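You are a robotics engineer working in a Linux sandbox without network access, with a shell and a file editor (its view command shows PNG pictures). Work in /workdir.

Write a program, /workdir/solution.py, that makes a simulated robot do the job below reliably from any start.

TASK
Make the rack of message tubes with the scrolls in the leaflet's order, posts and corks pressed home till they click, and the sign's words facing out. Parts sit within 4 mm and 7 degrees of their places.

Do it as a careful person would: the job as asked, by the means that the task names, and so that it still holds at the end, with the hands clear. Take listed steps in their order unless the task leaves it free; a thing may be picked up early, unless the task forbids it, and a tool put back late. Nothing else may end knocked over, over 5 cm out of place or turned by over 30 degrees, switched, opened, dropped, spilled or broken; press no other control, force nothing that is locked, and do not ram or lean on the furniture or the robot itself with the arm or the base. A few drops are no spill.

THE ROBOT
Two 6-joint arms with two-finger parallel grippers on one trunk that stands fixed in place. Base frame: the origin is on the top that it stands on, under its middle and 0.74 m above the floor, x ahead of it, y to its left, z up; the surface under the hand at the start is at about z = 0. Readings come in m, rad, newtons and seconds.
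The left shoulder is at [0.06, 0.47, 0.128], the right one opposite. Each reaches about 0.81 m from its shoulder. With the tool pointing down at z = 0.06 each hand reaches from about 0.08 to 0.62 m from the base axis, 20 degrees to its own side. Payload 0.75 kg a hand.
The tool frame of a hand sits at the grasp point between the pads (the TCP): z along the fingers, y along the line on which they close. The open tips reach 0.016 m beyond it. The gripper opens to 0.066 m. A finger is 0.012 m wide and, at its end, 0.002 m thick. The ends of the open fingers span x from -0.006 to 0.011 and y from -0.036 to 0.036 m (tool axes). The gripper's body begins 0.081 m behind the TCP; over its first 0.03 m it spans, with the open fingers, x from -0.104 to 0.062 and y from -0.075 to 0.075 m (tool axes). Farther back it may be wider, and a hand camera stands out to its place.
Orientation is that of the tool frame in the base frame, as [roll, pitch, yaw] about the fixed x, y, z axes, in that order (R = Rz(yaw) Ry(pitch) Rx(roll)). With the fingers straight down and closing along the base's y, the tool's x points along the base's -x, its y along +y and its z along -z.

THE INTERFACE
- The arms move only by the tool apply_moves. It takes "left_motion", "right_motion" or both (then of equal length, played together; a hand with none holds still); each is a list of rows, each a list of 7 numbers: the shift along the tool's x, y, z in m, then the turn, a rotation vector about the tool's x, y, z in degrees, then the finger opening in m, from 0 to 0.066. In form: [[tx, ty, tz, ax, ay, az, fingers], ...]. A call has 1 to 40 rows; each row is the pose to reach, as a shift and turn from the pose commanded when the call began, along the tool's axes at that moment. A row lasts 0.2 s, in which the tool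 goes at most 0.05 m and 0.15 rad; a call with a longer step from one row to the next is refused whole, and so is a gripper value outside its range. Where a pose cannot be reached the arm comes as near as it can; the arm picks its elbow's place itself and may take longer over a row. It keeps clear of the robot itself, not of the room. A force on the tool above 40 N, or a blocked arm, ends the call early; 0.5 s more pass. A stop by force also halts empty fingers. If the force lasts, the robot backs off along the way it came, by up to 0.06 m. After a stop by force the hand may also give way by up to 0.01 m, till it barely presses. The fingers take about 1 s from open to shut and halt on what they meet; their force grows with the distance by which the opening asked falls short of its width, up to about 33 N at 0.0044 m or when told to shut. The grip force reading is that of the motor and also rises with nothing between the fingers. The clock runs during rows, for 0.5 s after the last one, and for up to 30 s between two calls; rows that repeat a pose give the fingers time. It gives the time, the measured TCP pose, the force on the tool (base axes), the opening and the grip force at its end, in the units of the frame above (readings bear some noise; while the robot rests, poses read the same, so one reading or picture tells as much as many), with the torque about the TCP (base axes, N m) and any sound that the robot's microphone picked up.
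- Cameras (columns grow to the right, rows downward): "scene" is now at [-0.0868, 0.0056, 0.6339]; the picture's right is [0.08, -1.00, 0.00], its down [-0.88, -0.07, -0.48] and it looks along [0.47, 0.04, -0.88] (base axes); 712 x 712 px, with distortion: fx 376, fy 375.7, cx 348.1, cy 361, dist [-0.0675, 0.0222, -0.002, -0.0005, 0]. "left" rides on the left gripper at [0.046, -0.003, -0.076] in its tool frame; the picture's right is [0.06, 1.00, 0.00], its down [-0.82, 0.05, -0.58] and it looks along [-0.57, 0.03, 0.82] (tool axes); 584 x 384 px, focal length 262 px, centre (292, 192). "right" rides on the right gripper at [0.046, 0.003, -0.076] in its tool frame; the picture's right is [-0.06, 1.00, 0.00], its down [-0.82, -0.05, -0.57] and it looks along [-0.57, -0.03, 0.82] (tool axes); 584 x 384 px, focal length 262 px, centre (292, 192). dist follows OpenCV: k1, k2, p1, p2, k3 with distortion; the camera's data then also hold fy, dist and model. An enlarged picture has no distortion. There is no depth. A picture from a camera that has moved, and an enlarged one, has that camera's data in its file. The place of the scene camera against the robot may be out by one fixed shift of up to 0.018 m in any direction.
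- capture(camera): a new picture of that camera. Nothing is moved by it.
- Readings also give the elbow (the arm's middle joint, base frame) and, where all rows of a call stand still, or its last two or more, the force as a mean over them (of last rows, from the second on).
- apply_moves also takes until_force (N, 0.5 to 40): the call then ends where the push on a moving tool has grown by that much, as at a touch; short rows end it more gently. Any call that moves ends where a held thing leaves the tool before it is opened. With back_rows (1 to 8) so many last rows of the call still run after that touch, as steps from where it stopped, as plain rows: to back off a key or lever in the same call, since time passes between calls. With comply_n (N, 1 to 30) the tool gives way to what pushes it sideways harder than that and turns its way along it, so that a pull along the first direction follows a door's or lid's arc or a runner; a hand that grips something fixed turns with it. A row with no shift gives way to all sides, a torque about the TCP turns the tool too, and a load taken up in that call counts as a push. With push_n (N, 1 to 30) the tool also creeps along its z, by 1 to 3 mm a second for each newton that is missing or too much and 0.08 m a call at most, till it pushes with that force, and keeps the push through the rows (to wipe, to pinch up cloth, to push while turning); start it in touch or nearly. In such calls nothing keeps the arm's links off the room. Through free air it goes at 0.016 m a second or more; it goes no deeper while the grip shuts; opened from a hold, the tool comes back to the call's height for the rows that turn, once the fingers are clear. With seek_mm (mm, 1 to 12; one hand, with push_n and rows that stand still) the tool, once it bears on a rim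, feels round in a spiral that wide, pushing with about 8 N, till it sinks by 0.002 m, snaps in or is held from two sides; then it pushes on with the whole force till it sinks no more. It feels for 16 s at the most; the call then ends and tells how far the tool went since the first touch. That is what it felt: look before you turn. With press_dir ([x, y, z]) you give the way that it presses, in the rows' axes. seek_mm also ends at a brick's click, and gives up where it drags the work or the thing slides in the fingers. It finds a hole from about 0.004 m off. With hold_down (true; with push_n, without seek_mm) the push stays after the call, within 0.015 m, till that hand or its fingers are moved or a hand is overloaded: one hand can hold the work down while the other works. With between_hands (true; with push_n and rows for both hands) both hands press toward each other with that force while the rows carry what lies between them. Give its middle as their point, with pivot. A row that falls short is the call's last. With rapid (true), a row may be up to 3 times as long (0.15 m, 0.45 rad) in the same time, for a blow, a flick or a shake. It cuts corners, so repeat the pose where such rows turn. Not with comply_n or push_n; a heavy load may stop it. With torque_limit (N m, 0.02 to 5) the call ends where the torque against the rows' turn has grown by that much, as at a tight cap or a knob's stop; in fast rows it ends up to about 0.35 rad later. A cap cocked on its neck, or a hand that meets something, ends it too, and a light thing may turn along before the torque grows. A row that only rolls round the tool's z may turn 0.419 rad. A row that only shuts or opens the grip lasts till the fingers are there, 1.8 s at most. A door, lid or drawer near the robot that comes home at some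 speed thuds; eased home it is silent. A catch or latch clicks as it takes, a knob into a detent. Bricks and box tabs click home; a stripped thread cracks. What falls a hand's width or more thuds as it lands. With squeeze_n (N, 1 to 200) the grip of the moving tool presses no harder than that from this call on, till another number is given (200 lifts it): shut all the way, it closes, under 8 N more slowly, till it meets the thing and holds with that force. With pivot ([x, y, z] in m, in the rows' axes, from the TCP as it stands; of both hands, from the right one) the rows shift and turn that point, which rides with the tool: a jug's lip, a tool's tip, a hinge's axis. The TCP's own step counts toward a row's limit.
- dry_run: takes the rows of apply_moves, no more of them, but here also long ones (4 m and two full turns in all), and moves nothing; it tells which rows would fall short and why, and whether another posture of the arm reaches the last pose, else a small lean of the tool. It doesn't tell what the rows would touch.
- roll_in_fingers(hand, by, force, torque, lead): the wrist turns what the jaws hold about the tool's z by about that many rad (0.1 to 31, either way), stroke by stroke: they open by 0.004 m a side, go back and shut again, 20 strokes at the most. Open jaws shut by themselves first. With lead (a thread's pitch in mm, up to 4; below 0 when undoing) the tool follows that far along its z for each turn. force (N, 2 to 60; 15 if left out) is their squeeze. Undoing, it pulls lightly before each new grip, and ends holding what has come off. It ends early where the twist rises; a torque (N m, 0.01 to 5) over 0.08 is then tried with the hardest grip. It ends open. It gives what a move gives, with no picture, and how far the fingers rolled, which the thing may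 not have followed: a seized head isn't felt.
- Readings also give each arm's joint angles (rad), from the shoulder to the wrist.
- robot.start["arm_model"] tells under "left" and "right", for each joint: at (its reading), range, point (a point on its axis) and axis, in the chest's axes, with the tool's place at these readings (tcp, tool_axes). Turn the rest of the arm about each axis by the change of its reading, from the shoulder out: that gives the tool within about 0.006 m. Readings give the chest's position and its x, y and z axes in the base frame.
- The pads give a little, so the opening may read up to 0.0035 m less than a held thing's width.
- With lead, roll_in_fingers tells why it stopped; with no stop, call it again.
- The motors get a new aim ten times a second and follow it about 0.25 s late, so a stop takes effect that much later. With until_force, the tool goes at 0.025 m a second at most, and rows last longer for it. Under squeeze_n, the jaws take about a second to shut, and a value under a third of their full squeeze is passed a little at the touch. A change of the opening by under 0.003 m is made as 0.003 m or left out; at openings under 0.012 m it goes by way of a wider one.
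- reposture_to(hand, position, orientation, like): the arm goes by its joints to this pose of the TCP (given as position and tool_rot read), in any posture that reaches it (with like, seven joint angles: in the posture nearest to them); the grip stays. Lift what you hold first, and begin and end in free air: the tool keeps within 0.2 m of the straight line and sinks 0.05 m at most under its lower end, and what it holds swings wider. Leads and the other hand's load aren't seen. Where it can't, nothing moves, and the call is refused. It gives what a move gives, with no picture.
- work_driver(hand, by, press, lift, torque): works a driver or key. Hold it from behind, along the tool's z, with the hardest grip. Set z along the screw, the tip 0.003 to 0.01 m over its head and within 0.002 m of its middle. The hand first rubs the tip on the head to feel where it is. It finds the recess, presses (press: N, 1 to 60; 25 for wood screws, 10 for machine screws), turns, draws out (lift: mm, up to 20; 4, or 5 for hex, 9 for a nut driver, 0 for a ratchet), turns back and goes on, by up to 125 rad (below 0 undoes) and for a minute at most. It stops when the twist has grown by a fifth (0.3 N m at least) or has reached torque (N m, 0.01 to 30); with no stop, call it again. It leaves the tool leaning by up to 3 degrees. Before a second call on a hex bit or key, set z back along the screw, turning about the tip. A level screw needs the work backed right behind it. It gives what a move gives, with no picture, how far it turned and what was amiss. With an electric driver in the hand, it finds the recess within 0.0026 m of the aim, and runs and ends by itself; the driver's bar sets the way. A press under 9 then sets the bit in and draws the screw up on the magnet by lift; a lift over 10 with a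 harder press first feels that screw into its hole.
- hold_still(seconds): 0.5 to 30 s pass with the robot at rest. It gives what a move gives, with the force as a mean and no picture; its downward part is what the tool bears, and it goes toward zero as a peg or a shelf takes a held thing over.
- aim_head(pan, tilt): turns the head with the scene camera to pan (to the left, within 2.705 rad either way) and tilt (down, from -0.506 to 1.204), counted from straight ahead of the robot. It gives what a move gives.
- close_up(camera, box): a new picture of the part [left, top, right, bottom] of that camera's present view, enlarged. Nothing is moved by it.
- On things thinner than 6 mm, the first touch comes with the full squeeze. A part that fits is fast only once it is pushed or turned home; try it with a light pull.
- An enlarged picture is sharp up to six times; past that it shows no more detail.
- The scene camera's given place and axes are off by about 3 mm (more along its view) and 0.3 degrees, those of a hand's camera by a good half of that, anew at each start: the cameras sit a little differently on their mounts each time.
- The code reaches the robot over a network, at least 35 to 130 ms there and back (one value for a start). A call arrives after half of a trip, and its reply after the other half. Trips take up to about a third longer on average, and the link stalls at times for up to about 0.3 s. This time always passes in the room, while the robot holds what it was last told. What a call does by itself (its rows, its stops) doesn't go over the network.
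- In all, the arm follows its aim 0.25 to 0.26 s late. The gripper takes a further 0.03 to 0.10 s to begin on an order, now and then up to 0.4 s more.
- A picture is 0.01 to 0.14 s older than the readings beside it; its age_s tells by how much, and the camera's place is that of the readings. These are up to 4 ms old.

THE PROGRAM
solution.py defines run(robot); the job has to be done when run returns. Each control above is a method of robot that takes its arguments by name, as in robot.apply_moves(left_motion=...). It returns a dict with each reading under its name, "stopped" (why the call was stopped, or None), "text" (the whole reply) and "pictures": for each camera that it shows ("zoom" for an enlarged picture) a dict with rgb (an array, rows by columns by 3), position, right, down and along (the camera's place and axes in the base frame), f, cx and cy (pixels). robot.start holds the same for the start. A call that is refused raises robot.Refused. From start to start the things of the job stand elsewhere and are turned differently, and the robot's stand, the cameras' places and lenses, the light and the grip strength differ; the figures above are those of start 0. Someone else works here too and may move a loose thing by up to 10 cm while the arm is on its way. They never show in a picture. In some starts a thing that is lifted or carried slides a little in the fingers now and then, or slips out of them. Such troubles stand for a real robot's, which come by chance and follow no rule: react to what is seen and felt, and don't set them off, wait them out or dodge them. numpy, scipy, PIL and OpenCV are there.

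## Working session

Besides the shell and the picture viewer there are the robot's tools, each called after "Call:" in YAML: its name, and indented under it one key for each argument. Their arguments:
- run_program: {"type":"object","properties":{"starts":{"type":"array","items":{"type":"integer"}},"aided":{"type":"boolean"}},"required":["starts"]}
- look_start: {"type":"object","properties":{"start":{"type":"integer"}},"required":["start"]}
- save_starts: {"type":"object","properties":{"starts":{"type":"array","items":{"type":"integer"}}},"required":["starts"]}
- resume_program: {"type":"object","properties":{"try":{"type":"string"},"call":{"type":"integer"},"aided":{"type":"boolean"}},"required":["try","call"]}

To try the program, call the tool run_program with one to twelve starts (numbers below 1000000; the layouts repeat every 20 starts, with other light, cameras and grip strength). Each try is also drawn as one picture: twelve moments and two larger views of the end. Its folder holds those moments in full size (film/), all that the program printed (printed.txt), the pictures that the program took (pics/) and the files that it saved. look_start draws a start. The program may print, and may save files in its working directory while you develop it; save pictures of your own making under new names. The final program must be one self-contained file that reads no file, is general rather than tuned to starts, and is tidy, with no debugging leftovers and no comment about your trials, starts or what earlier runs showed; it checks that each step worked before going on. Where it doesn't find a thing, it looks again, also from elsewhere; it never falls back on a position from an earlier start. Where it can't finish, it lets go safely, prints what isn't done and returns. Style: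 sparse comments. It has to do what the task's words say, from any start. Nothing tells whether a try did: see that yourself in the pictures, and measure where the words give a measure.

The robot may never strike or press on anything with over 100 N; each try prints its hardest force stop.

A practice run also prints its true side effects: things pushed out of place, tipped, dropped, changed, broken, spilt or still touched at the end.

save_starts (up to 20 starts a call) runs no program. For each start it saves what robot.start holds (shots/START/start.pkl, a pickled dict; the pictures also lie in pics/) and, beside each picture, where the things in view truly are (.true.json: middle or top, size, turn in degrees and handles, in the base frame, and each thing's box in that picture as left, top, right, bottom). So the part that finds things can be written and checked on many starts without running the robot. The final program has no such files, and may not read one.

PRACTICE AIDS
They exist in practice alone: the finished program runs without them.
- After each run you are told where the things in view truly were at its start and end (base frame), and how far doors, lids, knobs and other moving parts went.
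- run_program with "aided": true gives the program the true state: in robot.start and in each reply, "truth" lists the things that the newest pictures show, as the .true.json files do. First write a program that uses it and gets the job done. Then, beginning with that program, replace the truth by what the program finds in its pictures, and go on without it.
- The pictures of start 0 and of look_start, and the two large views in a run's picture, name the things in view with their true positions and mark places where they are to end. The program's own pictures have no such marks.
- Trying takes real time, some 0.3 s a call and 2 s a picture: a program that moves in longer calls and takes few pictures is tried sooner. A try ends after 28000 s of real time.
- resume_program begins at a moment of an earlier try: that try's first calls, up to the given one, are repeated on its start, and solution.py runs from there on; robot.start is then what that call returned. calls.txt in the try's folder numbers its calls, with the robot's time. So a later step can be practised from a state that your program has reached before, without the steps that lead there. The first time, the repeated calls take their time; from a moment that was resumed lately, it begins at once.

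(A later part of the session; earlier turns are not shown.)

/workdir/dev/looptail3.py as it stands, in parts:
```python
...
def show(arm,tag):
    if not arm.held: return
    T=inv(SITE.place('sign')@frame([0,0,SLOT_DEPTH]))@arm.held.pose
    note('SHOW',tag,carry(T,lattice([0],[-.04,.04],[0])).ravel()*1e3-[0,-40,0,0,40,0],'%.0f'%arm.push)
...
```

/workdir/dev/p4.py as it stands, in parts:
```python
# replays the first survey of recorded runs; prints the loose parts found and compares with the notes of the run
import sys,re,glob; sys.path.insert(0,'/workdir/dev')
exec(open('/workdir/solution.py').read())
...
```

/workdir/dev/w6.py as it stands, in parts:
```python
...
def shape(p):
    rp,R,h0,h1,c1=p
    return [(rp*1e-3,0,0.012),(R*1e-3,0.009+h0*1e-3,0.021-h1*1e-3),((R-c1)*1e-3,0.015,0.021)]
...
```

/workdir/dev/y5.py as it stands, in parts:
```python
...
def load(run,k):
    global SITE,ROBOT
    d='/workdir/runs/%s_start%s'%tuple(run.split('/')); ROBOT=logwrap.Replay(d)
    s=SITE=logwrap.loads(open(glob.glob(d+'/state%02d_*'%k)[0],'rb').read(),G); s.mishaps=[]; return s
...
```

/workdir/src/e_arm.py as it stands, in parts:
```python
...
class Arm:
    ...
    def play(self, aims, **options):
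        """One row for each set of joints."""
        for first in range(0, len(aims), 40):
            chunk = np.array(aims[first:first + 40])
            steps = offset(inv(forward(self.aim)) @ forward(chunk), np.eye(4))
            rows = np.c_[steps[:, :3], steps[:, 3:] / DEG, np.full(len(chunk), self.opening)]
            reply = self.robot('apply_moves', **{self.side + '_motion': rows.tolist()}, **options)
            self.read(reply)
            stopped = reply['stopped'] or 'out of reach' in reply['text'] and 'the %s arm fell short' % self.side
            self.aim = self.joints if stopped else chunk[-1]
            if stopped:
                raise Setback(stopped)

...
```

```bash
cd /workdir && cat > dev/raw.py <<'E'
import cv2,sys,glob
sys.path.insert(0,'/workdir/dev'); import logwrap
d='/workdir/runs/%s_start%s/pics/'%tuple(sys.argv[1].split('/')); ims=[]
for n in sys.argv[2].split(','):
    im=cv2.imread(glob.glob(d+'%03d_*.png'%int(n))[0])[:,:,::-1]
    if im.shape[:2]==(384,584): im=im[:,100:484]
    im=np.ascontiguousarray(cv2.resize(im,(400,400),interpolation=cv2.INTER_AREA)) if (np:=__import__('numpy')) else 0
    cv2.putText(im,n,(4,18),0,.6,(255,255,0),2); ims.append(im)
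logwrap.show(ims,min(4,len(ims)))
E
python3 dev/raw.py 059/202 745,759,767,768,784,785,793,794,796,797,805,806; awk '$2>=1020 && $2<=1085' runs/059_start202/calls.txt | tr '\n' ';' | sed 's/apply_moves/mv/g'
```

```text
707 1020.0 s mv;708 1020.9 s mv;709 1021.9 s mv;710 1024.9 s mv;711 1027.4 s mv;712 1030.4 s mv;713 1030.5 s capture;714 1030.7 s close_up;715 1033.3 s mv;716 1035.8 s mv;717 1038.2 s mv;718 1039.0 s mv;719 1041.2 s mv;720 1042.5 s mv;721 1043.8 s mv;722 1044.8 s mv;723 1045.7 s mv;724 1046.5 s mv;725 1047.3 s mv;726 1048.1 s mv;727 1049.5 s mv;728 1050.3 s mv;729 1050.4 s capture;730 1050.6 s close_up;731 1051.7 s mv;732 1051.8 s capture;733 1052.0 s close_up;734 1053.2 s mv;735 1053.3 s capture;736 1053.5 s close_up;737 1054.7 s mv;738 1054.8 s capture;739 1055.0 s close_up;740 1056.2 s mv;741 1056.3 s capture;742 1056.5 s close_up;743 1057.6 s mv;744 1058.7 s mv;745 1061.1 s mv;746 1063.3 s mv;747 1064.1 s mv;748 1065.0 s mv;749 1067.4 s mv;750 1067.5 s capture;751 1067.7 s close_up;752 1069.7 s mv;753 1070.7 s mv;754 1071.9 s mv;755 1076.5 s mv;756 1077.4 s reposture_to;757 1077.5 s close_up;758 1077.7 s close_up;759 1077.9 s close_up;760 1078.0 s close_up;761 1080.2 s mv;762 1081.0 s mv;763 1081.1 s capture;764 1083.1 s mv;765 1083.9 s mv;766 1084.0 s capture;
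```

View /workdir/v/a.png

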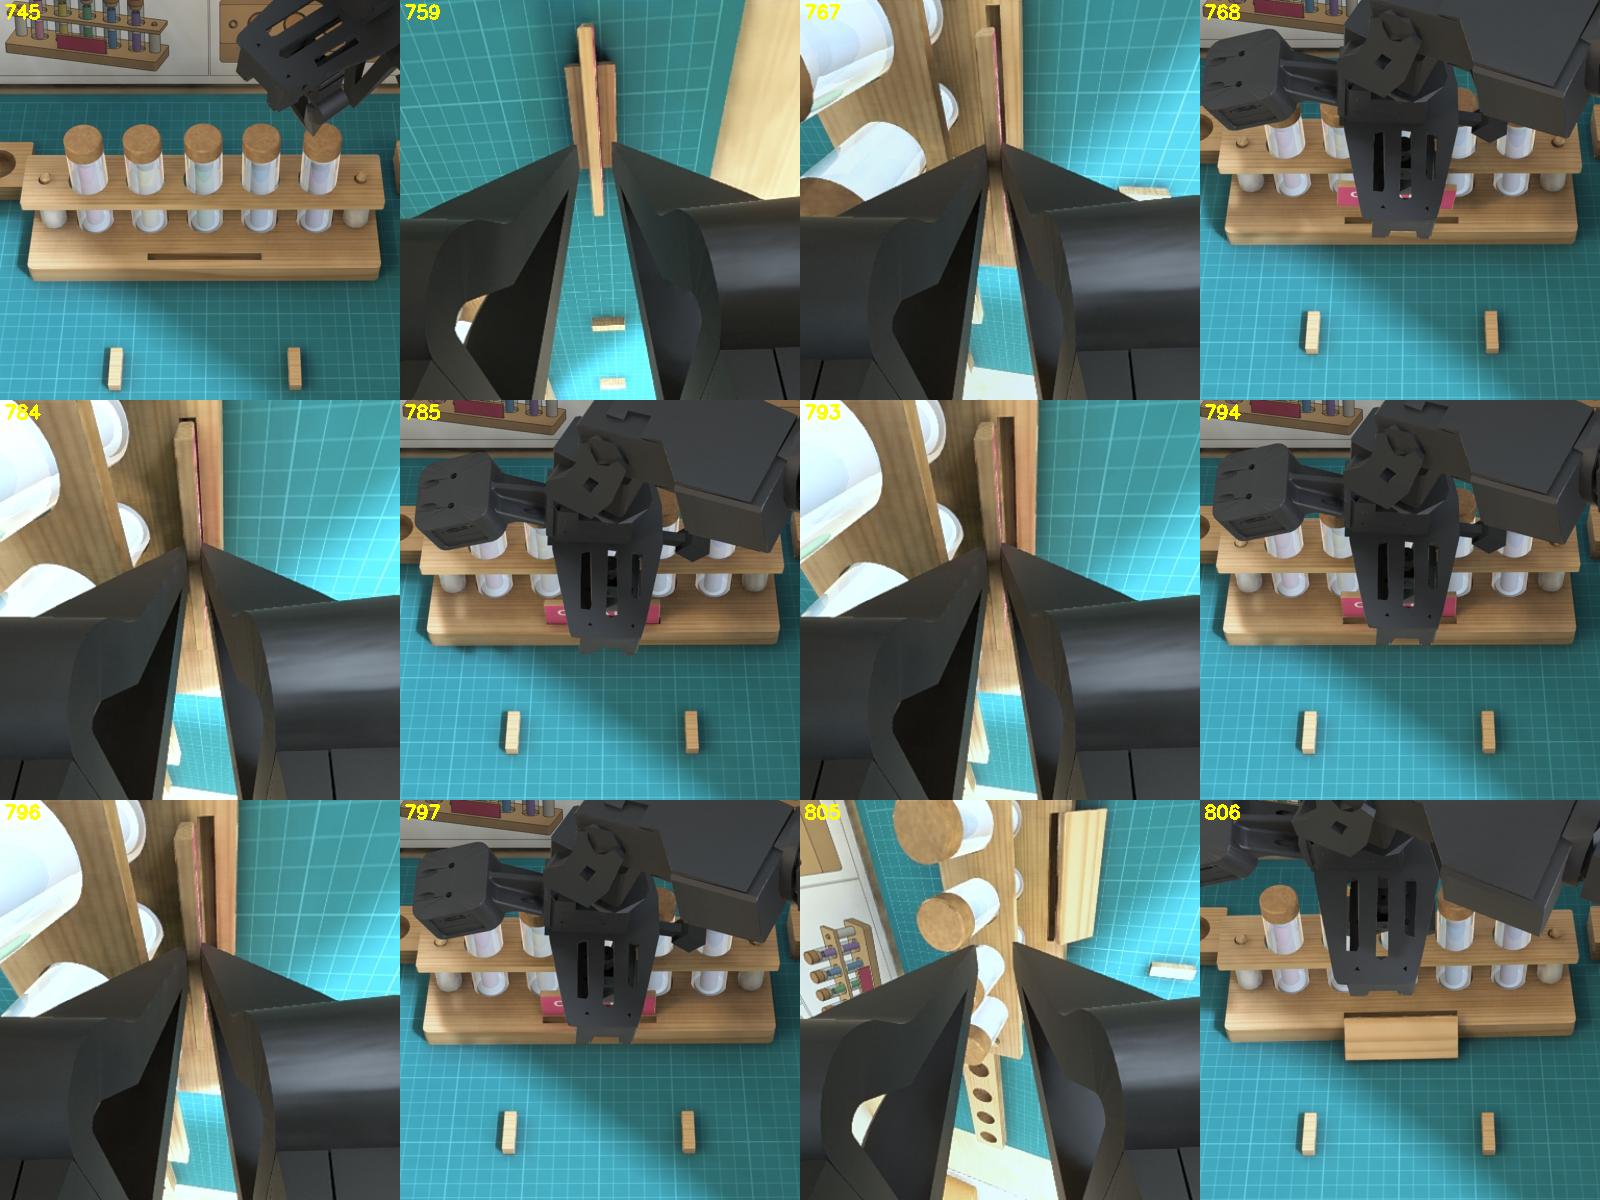

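```bash
cd /workdir && for n in 767 784 787 790 793 796 805; do python3 -c "
import json;j=json.load(open('runs/059_start202/pics/${n}_right.json'));print($n,j['position'],j['along'],j['right'])"; done; python3 - <<'E'
import cv2,sys,numpy as np
sys.path.insert(0,'/workdir/dev'); import logwrap
d='/workdir/runs/059_start202/pics/'; ims=[]
for n in (784,787,790,793,796):
    im=cv2.imread(d+'%d_right.png'%n)[:,:,::-1]; ims.append(cv2.resize(im[0:200,240:360],None,fx=2.6,fy=2.6,interpolation=cv2.INTER_CUBIC))
for n in (785,788,791,794,797):
    im=cv2.imread(d+'%d_zoom.png'%n)[:,:,::-1]; ims.append(cv2.resize(im[300:460,230:490],None,fx=1.2,fy=1.2,interpolation=cv2.INTER_CUBIC))
logwrap.show(ims,5)
E
```

```text
767 [0.3227, -0.0259, 0.1591] [0.191, 0.6521, -0.7336] [-0.977, 0.0545, -0.2059]
784 [0.3261, -0.0289, 0.1357] [0.1797, 0.6534, -0.7353] [-0.9797, 0.0517, -0.1936]
787 [0.3292, -0.0277, 0.1365] [0.18, 0.656, -0.733] [-0.9793, 0.0493, -0.1963]
790 [0.3298, -0.0284, 0.1368] [0.181, 0.6537, -0.7349] [-0.9794, 0.0519, -0.195]
793 [0.3318, -0.029, 0.1367] [0.1814, 0.6544, -0.734] [-0.9794, 0.0528, -0.1949]
796 [0.3325, -0.0289, 0.1365] [0.1804, 0.656, -0.7328] [-0.9795, 0.0526, -0.1941]
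805 [0.3113, -0.0185, 0.2298] [0.362, 0.5798, -0.73] [-0.9121, 0.0588, -0.4057]
```

View /workdir/v/a.png

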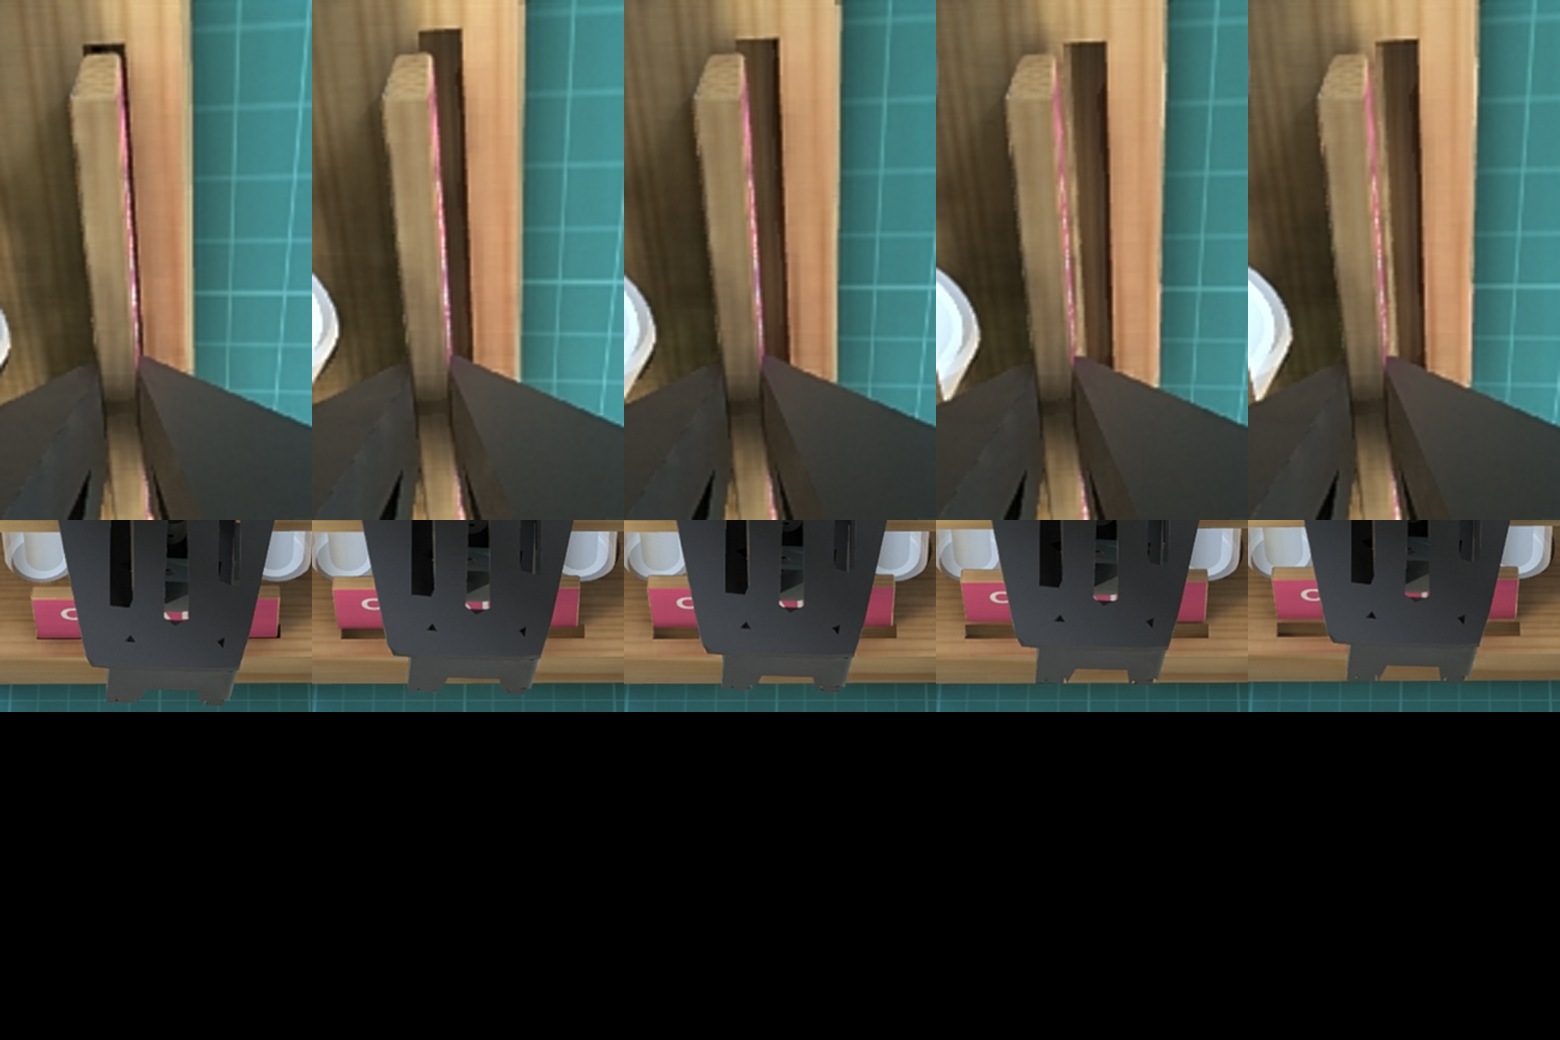

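```bash
cd /workdir; ls; wc -l src/*.py solution.py; ls runs | tail -12
```

```text
build.py
dev
mont.py
pics
runs
shots
solution.py
src
src_bak_019
src_bak_021
src_bak_024
src_bak_027
src_bak_048
src_bak_056
src_old
start0
tab.py
v
   124 src/a_geometry.py
   169 src/b_things.py
   217 src/c_view.py
   346 src/d_find.py
   281 src/e_arm.py
   181 src/f_plan.py
   232 src/g_site.py
   211 src/h_hands.py
   392 src/i_job.py
  2153 solution.py
  4306 total
058_start128
058_start140
058_start153
058_start169
059_start200
059_start201
059_start202
059_start203
059_start204
059_start205
059_start206
059_start207
```

```bash
cd /workdir; grep -n "^def \|^class \|    def " src/i_job.py src/h_hands.py src/g_site.py src/f_plan.py
```

```text
src/i_job.py:10:def leaning(pose, angle, height=0.0):
src/i_job.py:15:def cornered(place, side, depth=0.0, slide=0.004, skew=SIGN_SKEW):
src/i_job.py:22:def approach(site, kind, y):
src/i_job.py:31:def see_rack(site, views):
src/i_job.py:39:def see_tube(site, views, y):
src/i_job.py:48:def offer(site, arm, pose, gap):
src/i_job.py:55:def spiral(spread, looks, pecks):
src/i_job.py:61:def enter(arm, mouth, depth, shifts, run_up=True):
src/i_job.py:81:def press(arm, about, track, forces, floor=0.0):
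src/i_job.py:93:def tamp(site, thing, y):
src/i_job.py:117:def snap_in(site, arm, mouth, shifts, forces):
src/i_job.py:135:def mount_post(site, arm, y):
src/i_job.py:143:def mount_plate(site, arm, y):
src/i_job.py:151:def mount_tube(site, arm, y):
src/i_job.py:161:def seat_tube(site, arm, y):
src/i_job.py:172:def mount_scroll(site, arm, y):
src/i_job.py:183:def mount_cork(site, arm, y):
src/i_job.py:194:def mount_sign(site, arm, y):
src/i_job.py:198:    def cost(side):
src/i_job.py:211:def draw_back(site, arm):
src/i_job.py:224:def seat_sign(site, arm, side):
src/i_job.py:256:def inspect(site, part, y):
src/i_job.py:262:    def colour(kind, *axes):
src/i_job.py:278:def install(site, kind, y, hue=None):
src/i_job.py:313:def clear_behind(site):
src/i_job.py:326:def withdraw(site):
src/i_job.py:341:def persist(site, action, *arguments):
src/i_job.py:356:def steps(site):
src/i_job.py:367:def retire(site):
src/i_job.py:381:def run(robot):
src/h_hands.py:6:def rise(site, arm):
src/h_hands.py:14:def come_over(site, arm, tool):
src/h_hands.py:20:def tool_for(site, arm, thing, pose, hold, care=1.0):
src/h_hands.py:27:def alike(kind, pose, near):
src/h_hands.py:34:def see_hold(site, arm, *also):
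src/h_hands.py:43:    def slide(fitting):
src/h_hands.py:63:def see_thing(site, arm, thing):
src/h_hands.py:83:def pick(site, arm, thing, hold):
src/h_hands.py:111:def bring(site, arm, pose, gap, care=1.0, also=()):
src/h_hands.py:129:def holding(arm, pose):
src/h_hands.py:134:def let_go(site, arm, bearer, pose):
src/h_hands.py:142:def put_down(site, arm, pose):
src/h_hands.py:151:def move(site, things, goal, care=1.0, regrip=False):
src/h_hands.py:174:def fetch(site, kind, hue, goal, care):
src/h_hands.py:196:def put_back(site, arm):
src/h_hands.py:201:def set_aside(site, arm):
src/g_site.py:22:class Site:
src/g_site.py:25:    def __init__(self, robot):
src/g_site.py:31:    def all(self, kind):
src/g_site.py:34:    def one(self, kind):
src/g_site.py:39:    def loose(self, kind, hue=None):
src/g_site.py:44:    def mounted(self, kind, y):
src/g_site.py:47:    def place(self, kind, y=0.0):
src/g_site.py:51:    def forget(self, thing):
src/g_site.py:57:    def space(self, *without, ahead=False):
src/g_site.py:65:    def travel(self, arm, joints):
src/g_site.py:71:    def park(self, arm):
src/g_site.py:76:    def zoom(self, points, eye):
src/g_site.py:90:    def watch(self, *things):
src/g_site.py:99:    def panorama(self):
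src/g_site.py:106:    def tour(self, arm):
src/g_site.py:118:    def orient(self):
src/g_site.py:138:    def find_mat(self):
src/g_site.py:162:    def find_scrolls(self):
src/g_site.py:171:    def in_order(self, hues):
src/g_site.py:186:    def survey(self):
src/g_site.py:207:    def retrace(self, thing, views):
src/g_site.py:216:    def search(self, views, kind, hue, missing):
src/f_plan.py:21:def holds_for(kind):
src/f_plan.py:32:def pokes_for(kind):
src/f_plan.py:40:def spins(kind, pose):
src/f_plan.py:51:def end_on(holds):
src/f_plan.py:56:class Space:
src/f_plan.py:59:    def __init__(self, things, fixed, mishaps):
src/f_plan.py:64:    def hover(self, tools, low=1.0):
src/f_plan.py:68:    def rate(self, arms, thing, pose, holds, care=1.0):
src/f_plan.py:92:    def spots(self, count):
src/f_plan.py:105:    def resting_poses(self, thing, upright):
src/f_plan.py:117:    def route(self, arm, goal):
src/f_plan.py:140:def plan(site, things, goal, care=1.0, regrip=False):
```

```bash
cd /workdir; cat src/i_job.py
```

```text
# ---------------------------------------------------------------- the steps

SCROLL_DEPTH, SIGN_HALF, SIGN_LEAN, SIGN_SKEW = 0.042, SOLIDS['sign'][0][0][1], 9 * DEG, 5 * DEG
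# How much it matters that the hand is upright.
CARE = {'post': 5, 'plate': 3, 'tube': 2, 'scroll': 1, 'cork': 5, 'sign': 3}
# A part that is off by more than this is gripped anew.
AMISS = {'post': 0.007, 'plate': 0.004, 'tube': 0.004, 'scroll': 0.004, 'cork': 0.007, 'sign': 0.003}


def leaning(pose, angle, height=0.0):
    """The pose tipped toward the robot, about its point at that height."""
    return pose @ frame(UP * height, turn(1, -angle)) @ frame(-UP * height)


def cornered(place, side, depth=0.0, slide=0.004, skew=SIGN_SKEW):
    """The leaning sign, skewed so that its corner on one side is at that depth, and that far from the slot's end."""
    corner = frame([0, side * SIGN_HALF, 0])
    skewed = frame([0, -side * slide, 0], turn(0, -side * skew))
    return leaning(lifted(place, SLOT_DEPTH - depth), SIGN_LEAN) @ corner @ skewed @ inv(corner)


def approach(site, kind, y):
    """The last pose in which such a part is held."""
    if kind == 'scroll':
        return lifted(site.place('tube', y), 0.085 - SCROLL_DEPTH)
    if kind == 'sign':
        return cornered(site.place('sign'), -1)
    return site.place(kind, y)


def see_rack(site, views):
    base = site.base
    base.pose = levelled(base.pose, MAT_TOP)
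    if (refit(base, views, site.things, weights([0.003, 0.003, 0.0004], [0.002, 0.002, 0.015]), 0.005) < 0.45
            and refit(base, views, site.things, weights([0.01, 0.01, 0.0004], [0.002, 0.002, 0.06]), 0.016) < 0.37):
        raise Setback('the base is not where it was')


def see_tube(site, views, y):
    """The pose of the mouth of the tube in that pocket; tubes lean a little."""
    tube = site.mounted('tube', y)
    tube.pose = site.place('tube', y)
    pivot = tube.pose @ frame([0, 0, 0.027])
    refit(tube, views, site.things, prior_about(tube, pivot, [0.0008, 0.0008, 0.0006], [0.025, 0.025, 0.01]), 0.004)
    return tube.pose @ frame([0, 0, tube.length])


def offer(site, arm, pose, gap):
    """Holds the part over its place, and measures both it and the rack."""
    views = bring(site, arm, pose, gap, CARE[arm.held.kind], [site.base])
    see_rack(site, views)
    return views


def spiral(spread, looks, pecks):
    """For each look, the shifts at which to feel for an opening."""
    k = np.arange(looks * pecks)
    return (spread * np.sqrt(k) * [np.cos(2.4 * k), np.sin(2.4 * k)]).T.reshape(looks, pecks, 2)


def enter(arm, mouth, depth, shifts, run_up=True):
    """Pecks about the pose at which the held thing meets its opening, till it goes in by that depth."""
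    foot = arm.held.seat
    mouth = alike(arm.held.kind, mouth, arm.held.pose)
    bias = np.zeros(6)
    # Pecks that stop short of the opening show where the joints come to rest.
    for gain in (0.7, 0.4) if run_up else ():
        arm.peck(lifted(nudged(mouth, -bias), 0.004) @ inv(foot), run_up)
        bias += gain * offset(arm.held.pose, mouth) * [1, 1, 0, 0, 0, 1]
    for shift in np.pad(shifts, ((0, 0), (0, 4))):
        arm.peck(lifted(nudged(mouth, shift - bias), -0.003) @ inv(foot), run_up)
        short = arm.sink(lifted(mouth, -depth) @ inv(foot), foot[:3, 3], 3.0)
        if short < 0.0015:
            return True
        if short > depth + 0.005:
            break
        bias += 0.25 * (offset(arm.held.pose, mouth) - shift) * [1, 1, 0, 0, 0, 1]
    return False


def press(arm, about, track, forces, floor=0.0):
    """Pushes down ever harder, till the part clicks or the point that pushes has slipped under the floor."""
    for force in forces:
        if arm.robot.clicked or (arm.pose @ np.r_[about, 1])[2] < floor:
            break
        try:
            arm.bear(force, about, track)
        except Setback:
            if arm.lost:
                raise


def tamp(site, thing, y):
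    """Presses on the part's top with shut fingers."""
    pokes = pokes_for(thing.kind)
    cost, tools = site.space(thing).rate(site.arms, thing, thing.pose, pokes, 8)
    if not np.isfinite(cost).any():
        raise Setback('no room to press the %s' % thing.kind)
    a, h = np.unravel_index(cost.argmin(), cost.shape)
    arm, tool, tip = site.arms[a], tools[a, h], carry(pokes[h], thing.length * UP[None])[0]
    arm.opening = OPENING[thing.kind]
    come_over(site, arm, tool)
    arm.line(lifted(tool, 0.02))
    before = thing.at(z=thing.length)
    see_thing(site, arm, thing)
    tool = frame(thing.at(z=thing.length) - before) @ tool
    arm.grip(0.001)
    arm.peck(lifted(tool, 0.001))
    arm.sink(lifted(tool, -0.010), tip, 2.0)
    if abs(arm.error(tool, tip)[2]) < 0.008:
        press(arm, tip, arm.pose, (8, 13, 16, 19, 22, 26), site.place(thing.kind, y)[2, 3] + thing.length - 0.005)
    arm.relax()
    rise(site, arm)
    arm.grip(OPENING[thing.kind])


def snap_in(site, arm, mouth, shifts, forces):
    """Sets a post or cork on its opening and presses on it; false where it didn't find the opening."""
    site.robot.heard = ''
    try:
        if enter(arm, mouth, 0.006, shifts):
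            foot, entered = arm.held.seat[:3, 3], arm.pose
            press(arm, foot, holding(arm, mouth), forces)
            # The wrist yields sideways under the push; left so, it would drag the base along.
            arm.line(lifted(entered, -arm.error(entered, foot)[2]))
        elif not site.robot.clicked:
            return False
    except Setback:
        if not site.robot.clicked:
            raise
    let_go(site, arm, site.base, mouth @ frame([0, 0, -0.007]))
    return True


def mount_post(site, arm, y):
    for shifts in spiral(0.0004, 7, 2):
        offer(site, arm, site.place('post', y), 0.028)
        if snap_in(site, arm, lifted(site.place('post', y), 0.010), shifts, (4, 9, 14, 17)):
            return
    raise Setback("the post didn't go over its stud")


def mount_plate(site, arm, y):
    for shifts in spiral(0.0003, 5, 5):
        offer(site, arm, site.place('plate'), 0.022)
        if enter(arm, lifted(site.place('plate'), 0.010), 0.009, shifts):
            return let_go(site, arm, site.base, site.place('plate'))
    raise Setback("the plate didn't go over the pins")


def mount_tube(site, arm, y):
    through = SEAT_HEIGHT['plate'] + 0.006 - TUBE_SEAT
    for shifts in spiral(0.0005, 5, 2):
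        offer(site, arm, site.place('tube', y), through + 0.016)
        if enter(arm, lifted(site.place('tube', y), through), 0.006, shifts):
            arm.line(holding(arm, lifted(site.place('tube', y), POCKET_DEPTH + 0.008)), 0.008)
            return seat_tube(site, arm, y)
    raise Setback("the tube didn't go through the plate")


def seat_tube(site, arm, y):
    """Finds the pocket for a tube that is through the plate. It is not drawn back, as it might take the plate along."""
    for shifts in spiral(0.0008, 4, 2):
        if enter(arm, lifted(site.place('tube', y), POCKET_DEPTH), POCKET_DEPTH - 0.001, shifts, run_up=False):
            break
        arm.relax()
        see_rack(site, see_hold(site, arm, site.base))
    arm.sink(lifted(arm.pose, -0.006), np.zeros(3), 2.0)
    let_go(site, arm, site.base, site.place('tube', y))


def mount_scroll(site, arm, y):
    for shifts in spiral(0.0007, 5, 2):
        mouth = see_tube(site, offer(site, arm, approach(site, 'scroll', y), SCROLL_DEPTH + 0.025), y)
        if enter(arm, mouth, 0.006, shifts):
            deep = holding(arm, mouth @ frame([0, 0, -SCROLL_DEPTH]))
            arm.line(deep, 0.008)
            if abs(arm.error(deep, np.zeros(3))[2]) < 0.006:
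                return let_go(site, arm, site.base, site.place('scroll', y))
    raise Setback("the scroll didn't go into its tube")


def mount_cork(site, arm, y):
    for shifts in spiral(0.0004, 5, 3):
        mouth = see_tube(site, offer(site, arm, site.place('cork', y), 0.035), y)
        if (inv(arm.held.seat) @ [PAD_X, 0, FINGER_TIP, 1])[2] < 0.0065:
            put_back(site, arm)
            raise Setback('the cork sat so deep in the fingers that they would have met the tube')
        if snap_in(site, arm, mouth, shifts, (4, 7)):
            return
    raise Setback("the cork didn't go into its tube")


def mount_sign(site, arm, y):
    """The hand fits beside the plate only if it leans, so the sign goes in aslant, and by one corner first."""
    sign = arm.held

    def cost(side):
        pose = cornered(site.place('sign'), side)
        return site.space(sign).rate([arm], sign, pose, sign.seat[None], CARE['sign'])[0].item()

    # A miss turns the sign in the fingers, so each peck needs a new look.
    for shifts in spiral(0.0003, 12, 1):
        offer(site, arm, cornered(site.place('sign'), min(-1, 1, key=cost)), 0.018)
        side = min(-1, 1, key=cost)
        if enter(arm, cornered(site.place('sign'), side), SLOT_DEPTH, shifts) and seat_sign(site, arm, side):
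            return
    raise Setback("the sign didn't go into its slot")


def draw_back(site, arm):
    """Draws the rack by its sign to where the base lay before the work nudged it; gives the way that the hand went."""
    goal = start = arm.pose
    for _ in range(5):
        see_rack(site, site.watch(site.base))
        way = offset(site.home, site.base.pose) * [1, 1, 0, 0, 0, 0.5]
        if not 0.0009 < norm(way * [1, 1, 0, 0, 0, 0.2]) < 0.015:
            break
        goal = nudged(goal, way)
        arm.line(goal)
    return levelled(arm.pose @ inv(start), 0)


def seat_sign(site, arm, side):
    """Slides the corner up to the slot's end and pushes down, which turns the sign level in an eased grip."""
    sign, place = arm.held, site.place('sign')
    place = place @ frame([(inv(place) @ sign.pose)[0, 3] - (inv(place) @ cornered(place, side, 0, 0))[0, 3], 0, 0])
    slide = 0.001
    for _ in range(4):
        arm.line(holding(arm, cornered(place, side, 0.0045, slide)), 0.002)
        gap = side * (inv(place) @ (cornered(place, side, 0.0045, 0) - sign.pose))[1, 3]
        if gap < 0.0002:
            break
        slide -= gap + 0.0003
    arm.grip(0, squeeze_n=10)
    level = cornered(place, side, SLOT_DEPTH + SIGN_HALF * SIGN_SKEW + 0.0005, 0)
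    short = arm.sink(holding(arm, level), sign.seat[:3, 3], 8.0)
    arm.grip(0, squeeze_n=SQUEEZE['sign'])
    if short > 0.0021:
        return False
    arm.relax()
    place = draw_back(site, arm) @ place
    arm.grip(OPENING['sign'])
    slack = arm.opening / 2 - sign.radius
    arm.line(holding(arm, leaning(place @ frame([slack - 0.0005, 0, 0.0025]), 22 * DEG, 0.023)), 0.002)
    arm.line(arm.pose @ frame([0, 0, -0.02]), 0.005)
    let_go(site, arm, site.base, site.place('sign'))
    return True


MOUNT = {'post': mount_post, 'plate': mount_plate, 'tube': mount_tube, 'scroll': mount_scroll, 'cork': mount_cork,
         'sign': mount_sign}
RESEAT = {'tube': seat_tube, 'sign': mount_sign}


def inspect(site, part, y):
    """Whether the part is to be seen at its place, and by how much it stands proud or askew there."""
    views = site.watch(part, site.base)
    see_rack(site, views)
    part.pose = place = site.place(part.kind, y)

    def colour(kind, *axes):
        return views[-1].sample(likeness(views[-1], kind), views[-1].project(carry(place, lattice(*axes))))

    if part.kind == 'sign':
        heights = np.arange(-0.01, 0.045, 0.0005)
        face = colour('sign', [-0.0025], [-0.036, 0.036], heights).reshape(2, -1).sum(1) * 0.0005
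        part.pose = leaning(place @ frame([0.002, 0, min(np.ptp(face), SLOT_DEPTH) / 2]), SIGN_LEAN)
        return face.min() > 0.012, max(2 * np.ptp(face), *abs(face - (part.length - SLOT_DEPTH + 0.001)))
    play = 0.003 if part.kind == 'scroll' else 0.001
    prior = prior_about(part, place, [play, play, 0.005], [0.05, 0.05, 0.01])
    there = refit(part, views, site.things, prior, 0.008) > enough(part, 0.44)
    if part.kind == 'cork' and views[-1].sees(part.at(z=part.length)):
        there = colour('wood', *[[-0.005, 0, 0.005]] * 2, [part.length + 0.002]).mean() > 0.25
    return there, part.at()[2] - place[2, 3]


def install(site, kind, y, hue=None):
    """Mounts a part, and works on it till it is seen to be seated or heard to click."""
    for round_ in range(4):
        if not site.mounted(kind, y):
            MOUNT[kind](site, fetch(site, kind, hue, approach(site, kind, y), CARE[kind]), y)
        part, snaps = site.mounted(kind, y), kind in ('post', 'cork')
        if snaps and site.robot.clicked:
            break
        there, proud = inspect(site, part, y)
        if not there or proud > AMISS[kind]:
            withdraw(site)
            there, proud = inspect(site, part, y)
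        if not there:
            site.forget(part)
            raise Setback('the %s has left its place' % kind)
        if proud > AMISS[kind]:
            part.rest_on(site.base if kind == 'sign' else None, part.pose)
            _, found, arm, hold, _ = plan(site, [part], approach(site, kind, y))
            if found and kind in RESEAT:
                pick(site, arm, part, hold)
                RESEAT[kind](site, arm, y)
        elif not snaps:
            break
        elif round_ < 3:
            tamp(site, part, y)
        elif abs(proud) < 0.0015:
            print('no click was heard, but the %s looks seated' % kind)
            break
    else:
        raise Setback("the %s isn't seated" % kind)
    part.pose = site.place(kind, y)
    if kind in ('post', 'plate'):
        site.base.riders.append(part)


def clear_behind(site):
    """Brings forward the parts that the finished rack would put out of reach."""
    if site.attempt > 3:
        return
    for arm in site.arms:
        if arm.held:
            put_back(site, arm)
    for thing in site.loose('tube') + site.loose('cork'):
        others = site.loose('tube') + site.loose('cork')
        if site.space(*others, ahead=True).rate(site.arms, thing, thing.pose, holds_for(thing.kind))[0].min() > 3:
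            move(site, [thing], None)


def withdraw(site):
    """Takes the hands out of the work, with what they still hold."""
    for arm in site.arms:
        if not arm.parked:
            arm.relax(6)
            if arm.lost:
                site.forget(arm.held)
                arm.held = None
            if not arm.held and arm.opening < arm.width:
                arm.grip(min(WIDE_OPEN, arm.width + 0.008))
            rise(site, arm)
            site.park(arm)
            arm.reset()


def persist(site, action, *arguments):
    """Tries the action till it works, looking at everything anew after each setback."""
    site.mishaps = []
    for site.attempt in range(6):
        try:
            if site.attempt:
                withdraw(site)
                site.survey()
            return action(site, *arguments)
        except SETBACKS as why:
            print('setback:', why)
            site.mishaps += [arm.pose for arm in site.arms if not arm.parked]
    raise Trouble('too many setbacks')


def steps(site):
    yield Site.survey,
    yield from ((install, 'post', y) for y in STUDS)
    yield clear_behind,
    yield install, 'plate', 0.0
    yield from ((install, 'tube', y) for y in POCKETS[::-1])
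    yield from ((install, 'scroll', y, hue) for y, hue in zip(POCKETS, site.hues))
    yield from ((install, 'cork', y) for y in POCKETS)
    yield install, 'sign', 0.0


def retire(site):
    """Leaves the hands empty and clear of the work."""
    for _ in range(3):
        try:
            withdraw(site)
            for arm in site.arms:
                if arm.held:
                    set_aside(site, arm)
                    site.park(arm)
            return
        except SETBACKS as why:
            print('setback:', why)


def run(robot):
    site, to_mount = Site(robot), dict(PARTS)
    try:
        site.orient()
        for action, *arguments in steps(site):
            persist(site, action, *arguments)
            if action is install:
                to_mount[arguments[0]] -= 1
    except (Trouble, *SETBACKS) as why:
        left = ', '.join('%d x %s' % (n, kind) for kind, n in to_mount.items() if n)
        print('not done: %s; still to mount: %s' % (why, left))
    retire(site)
```

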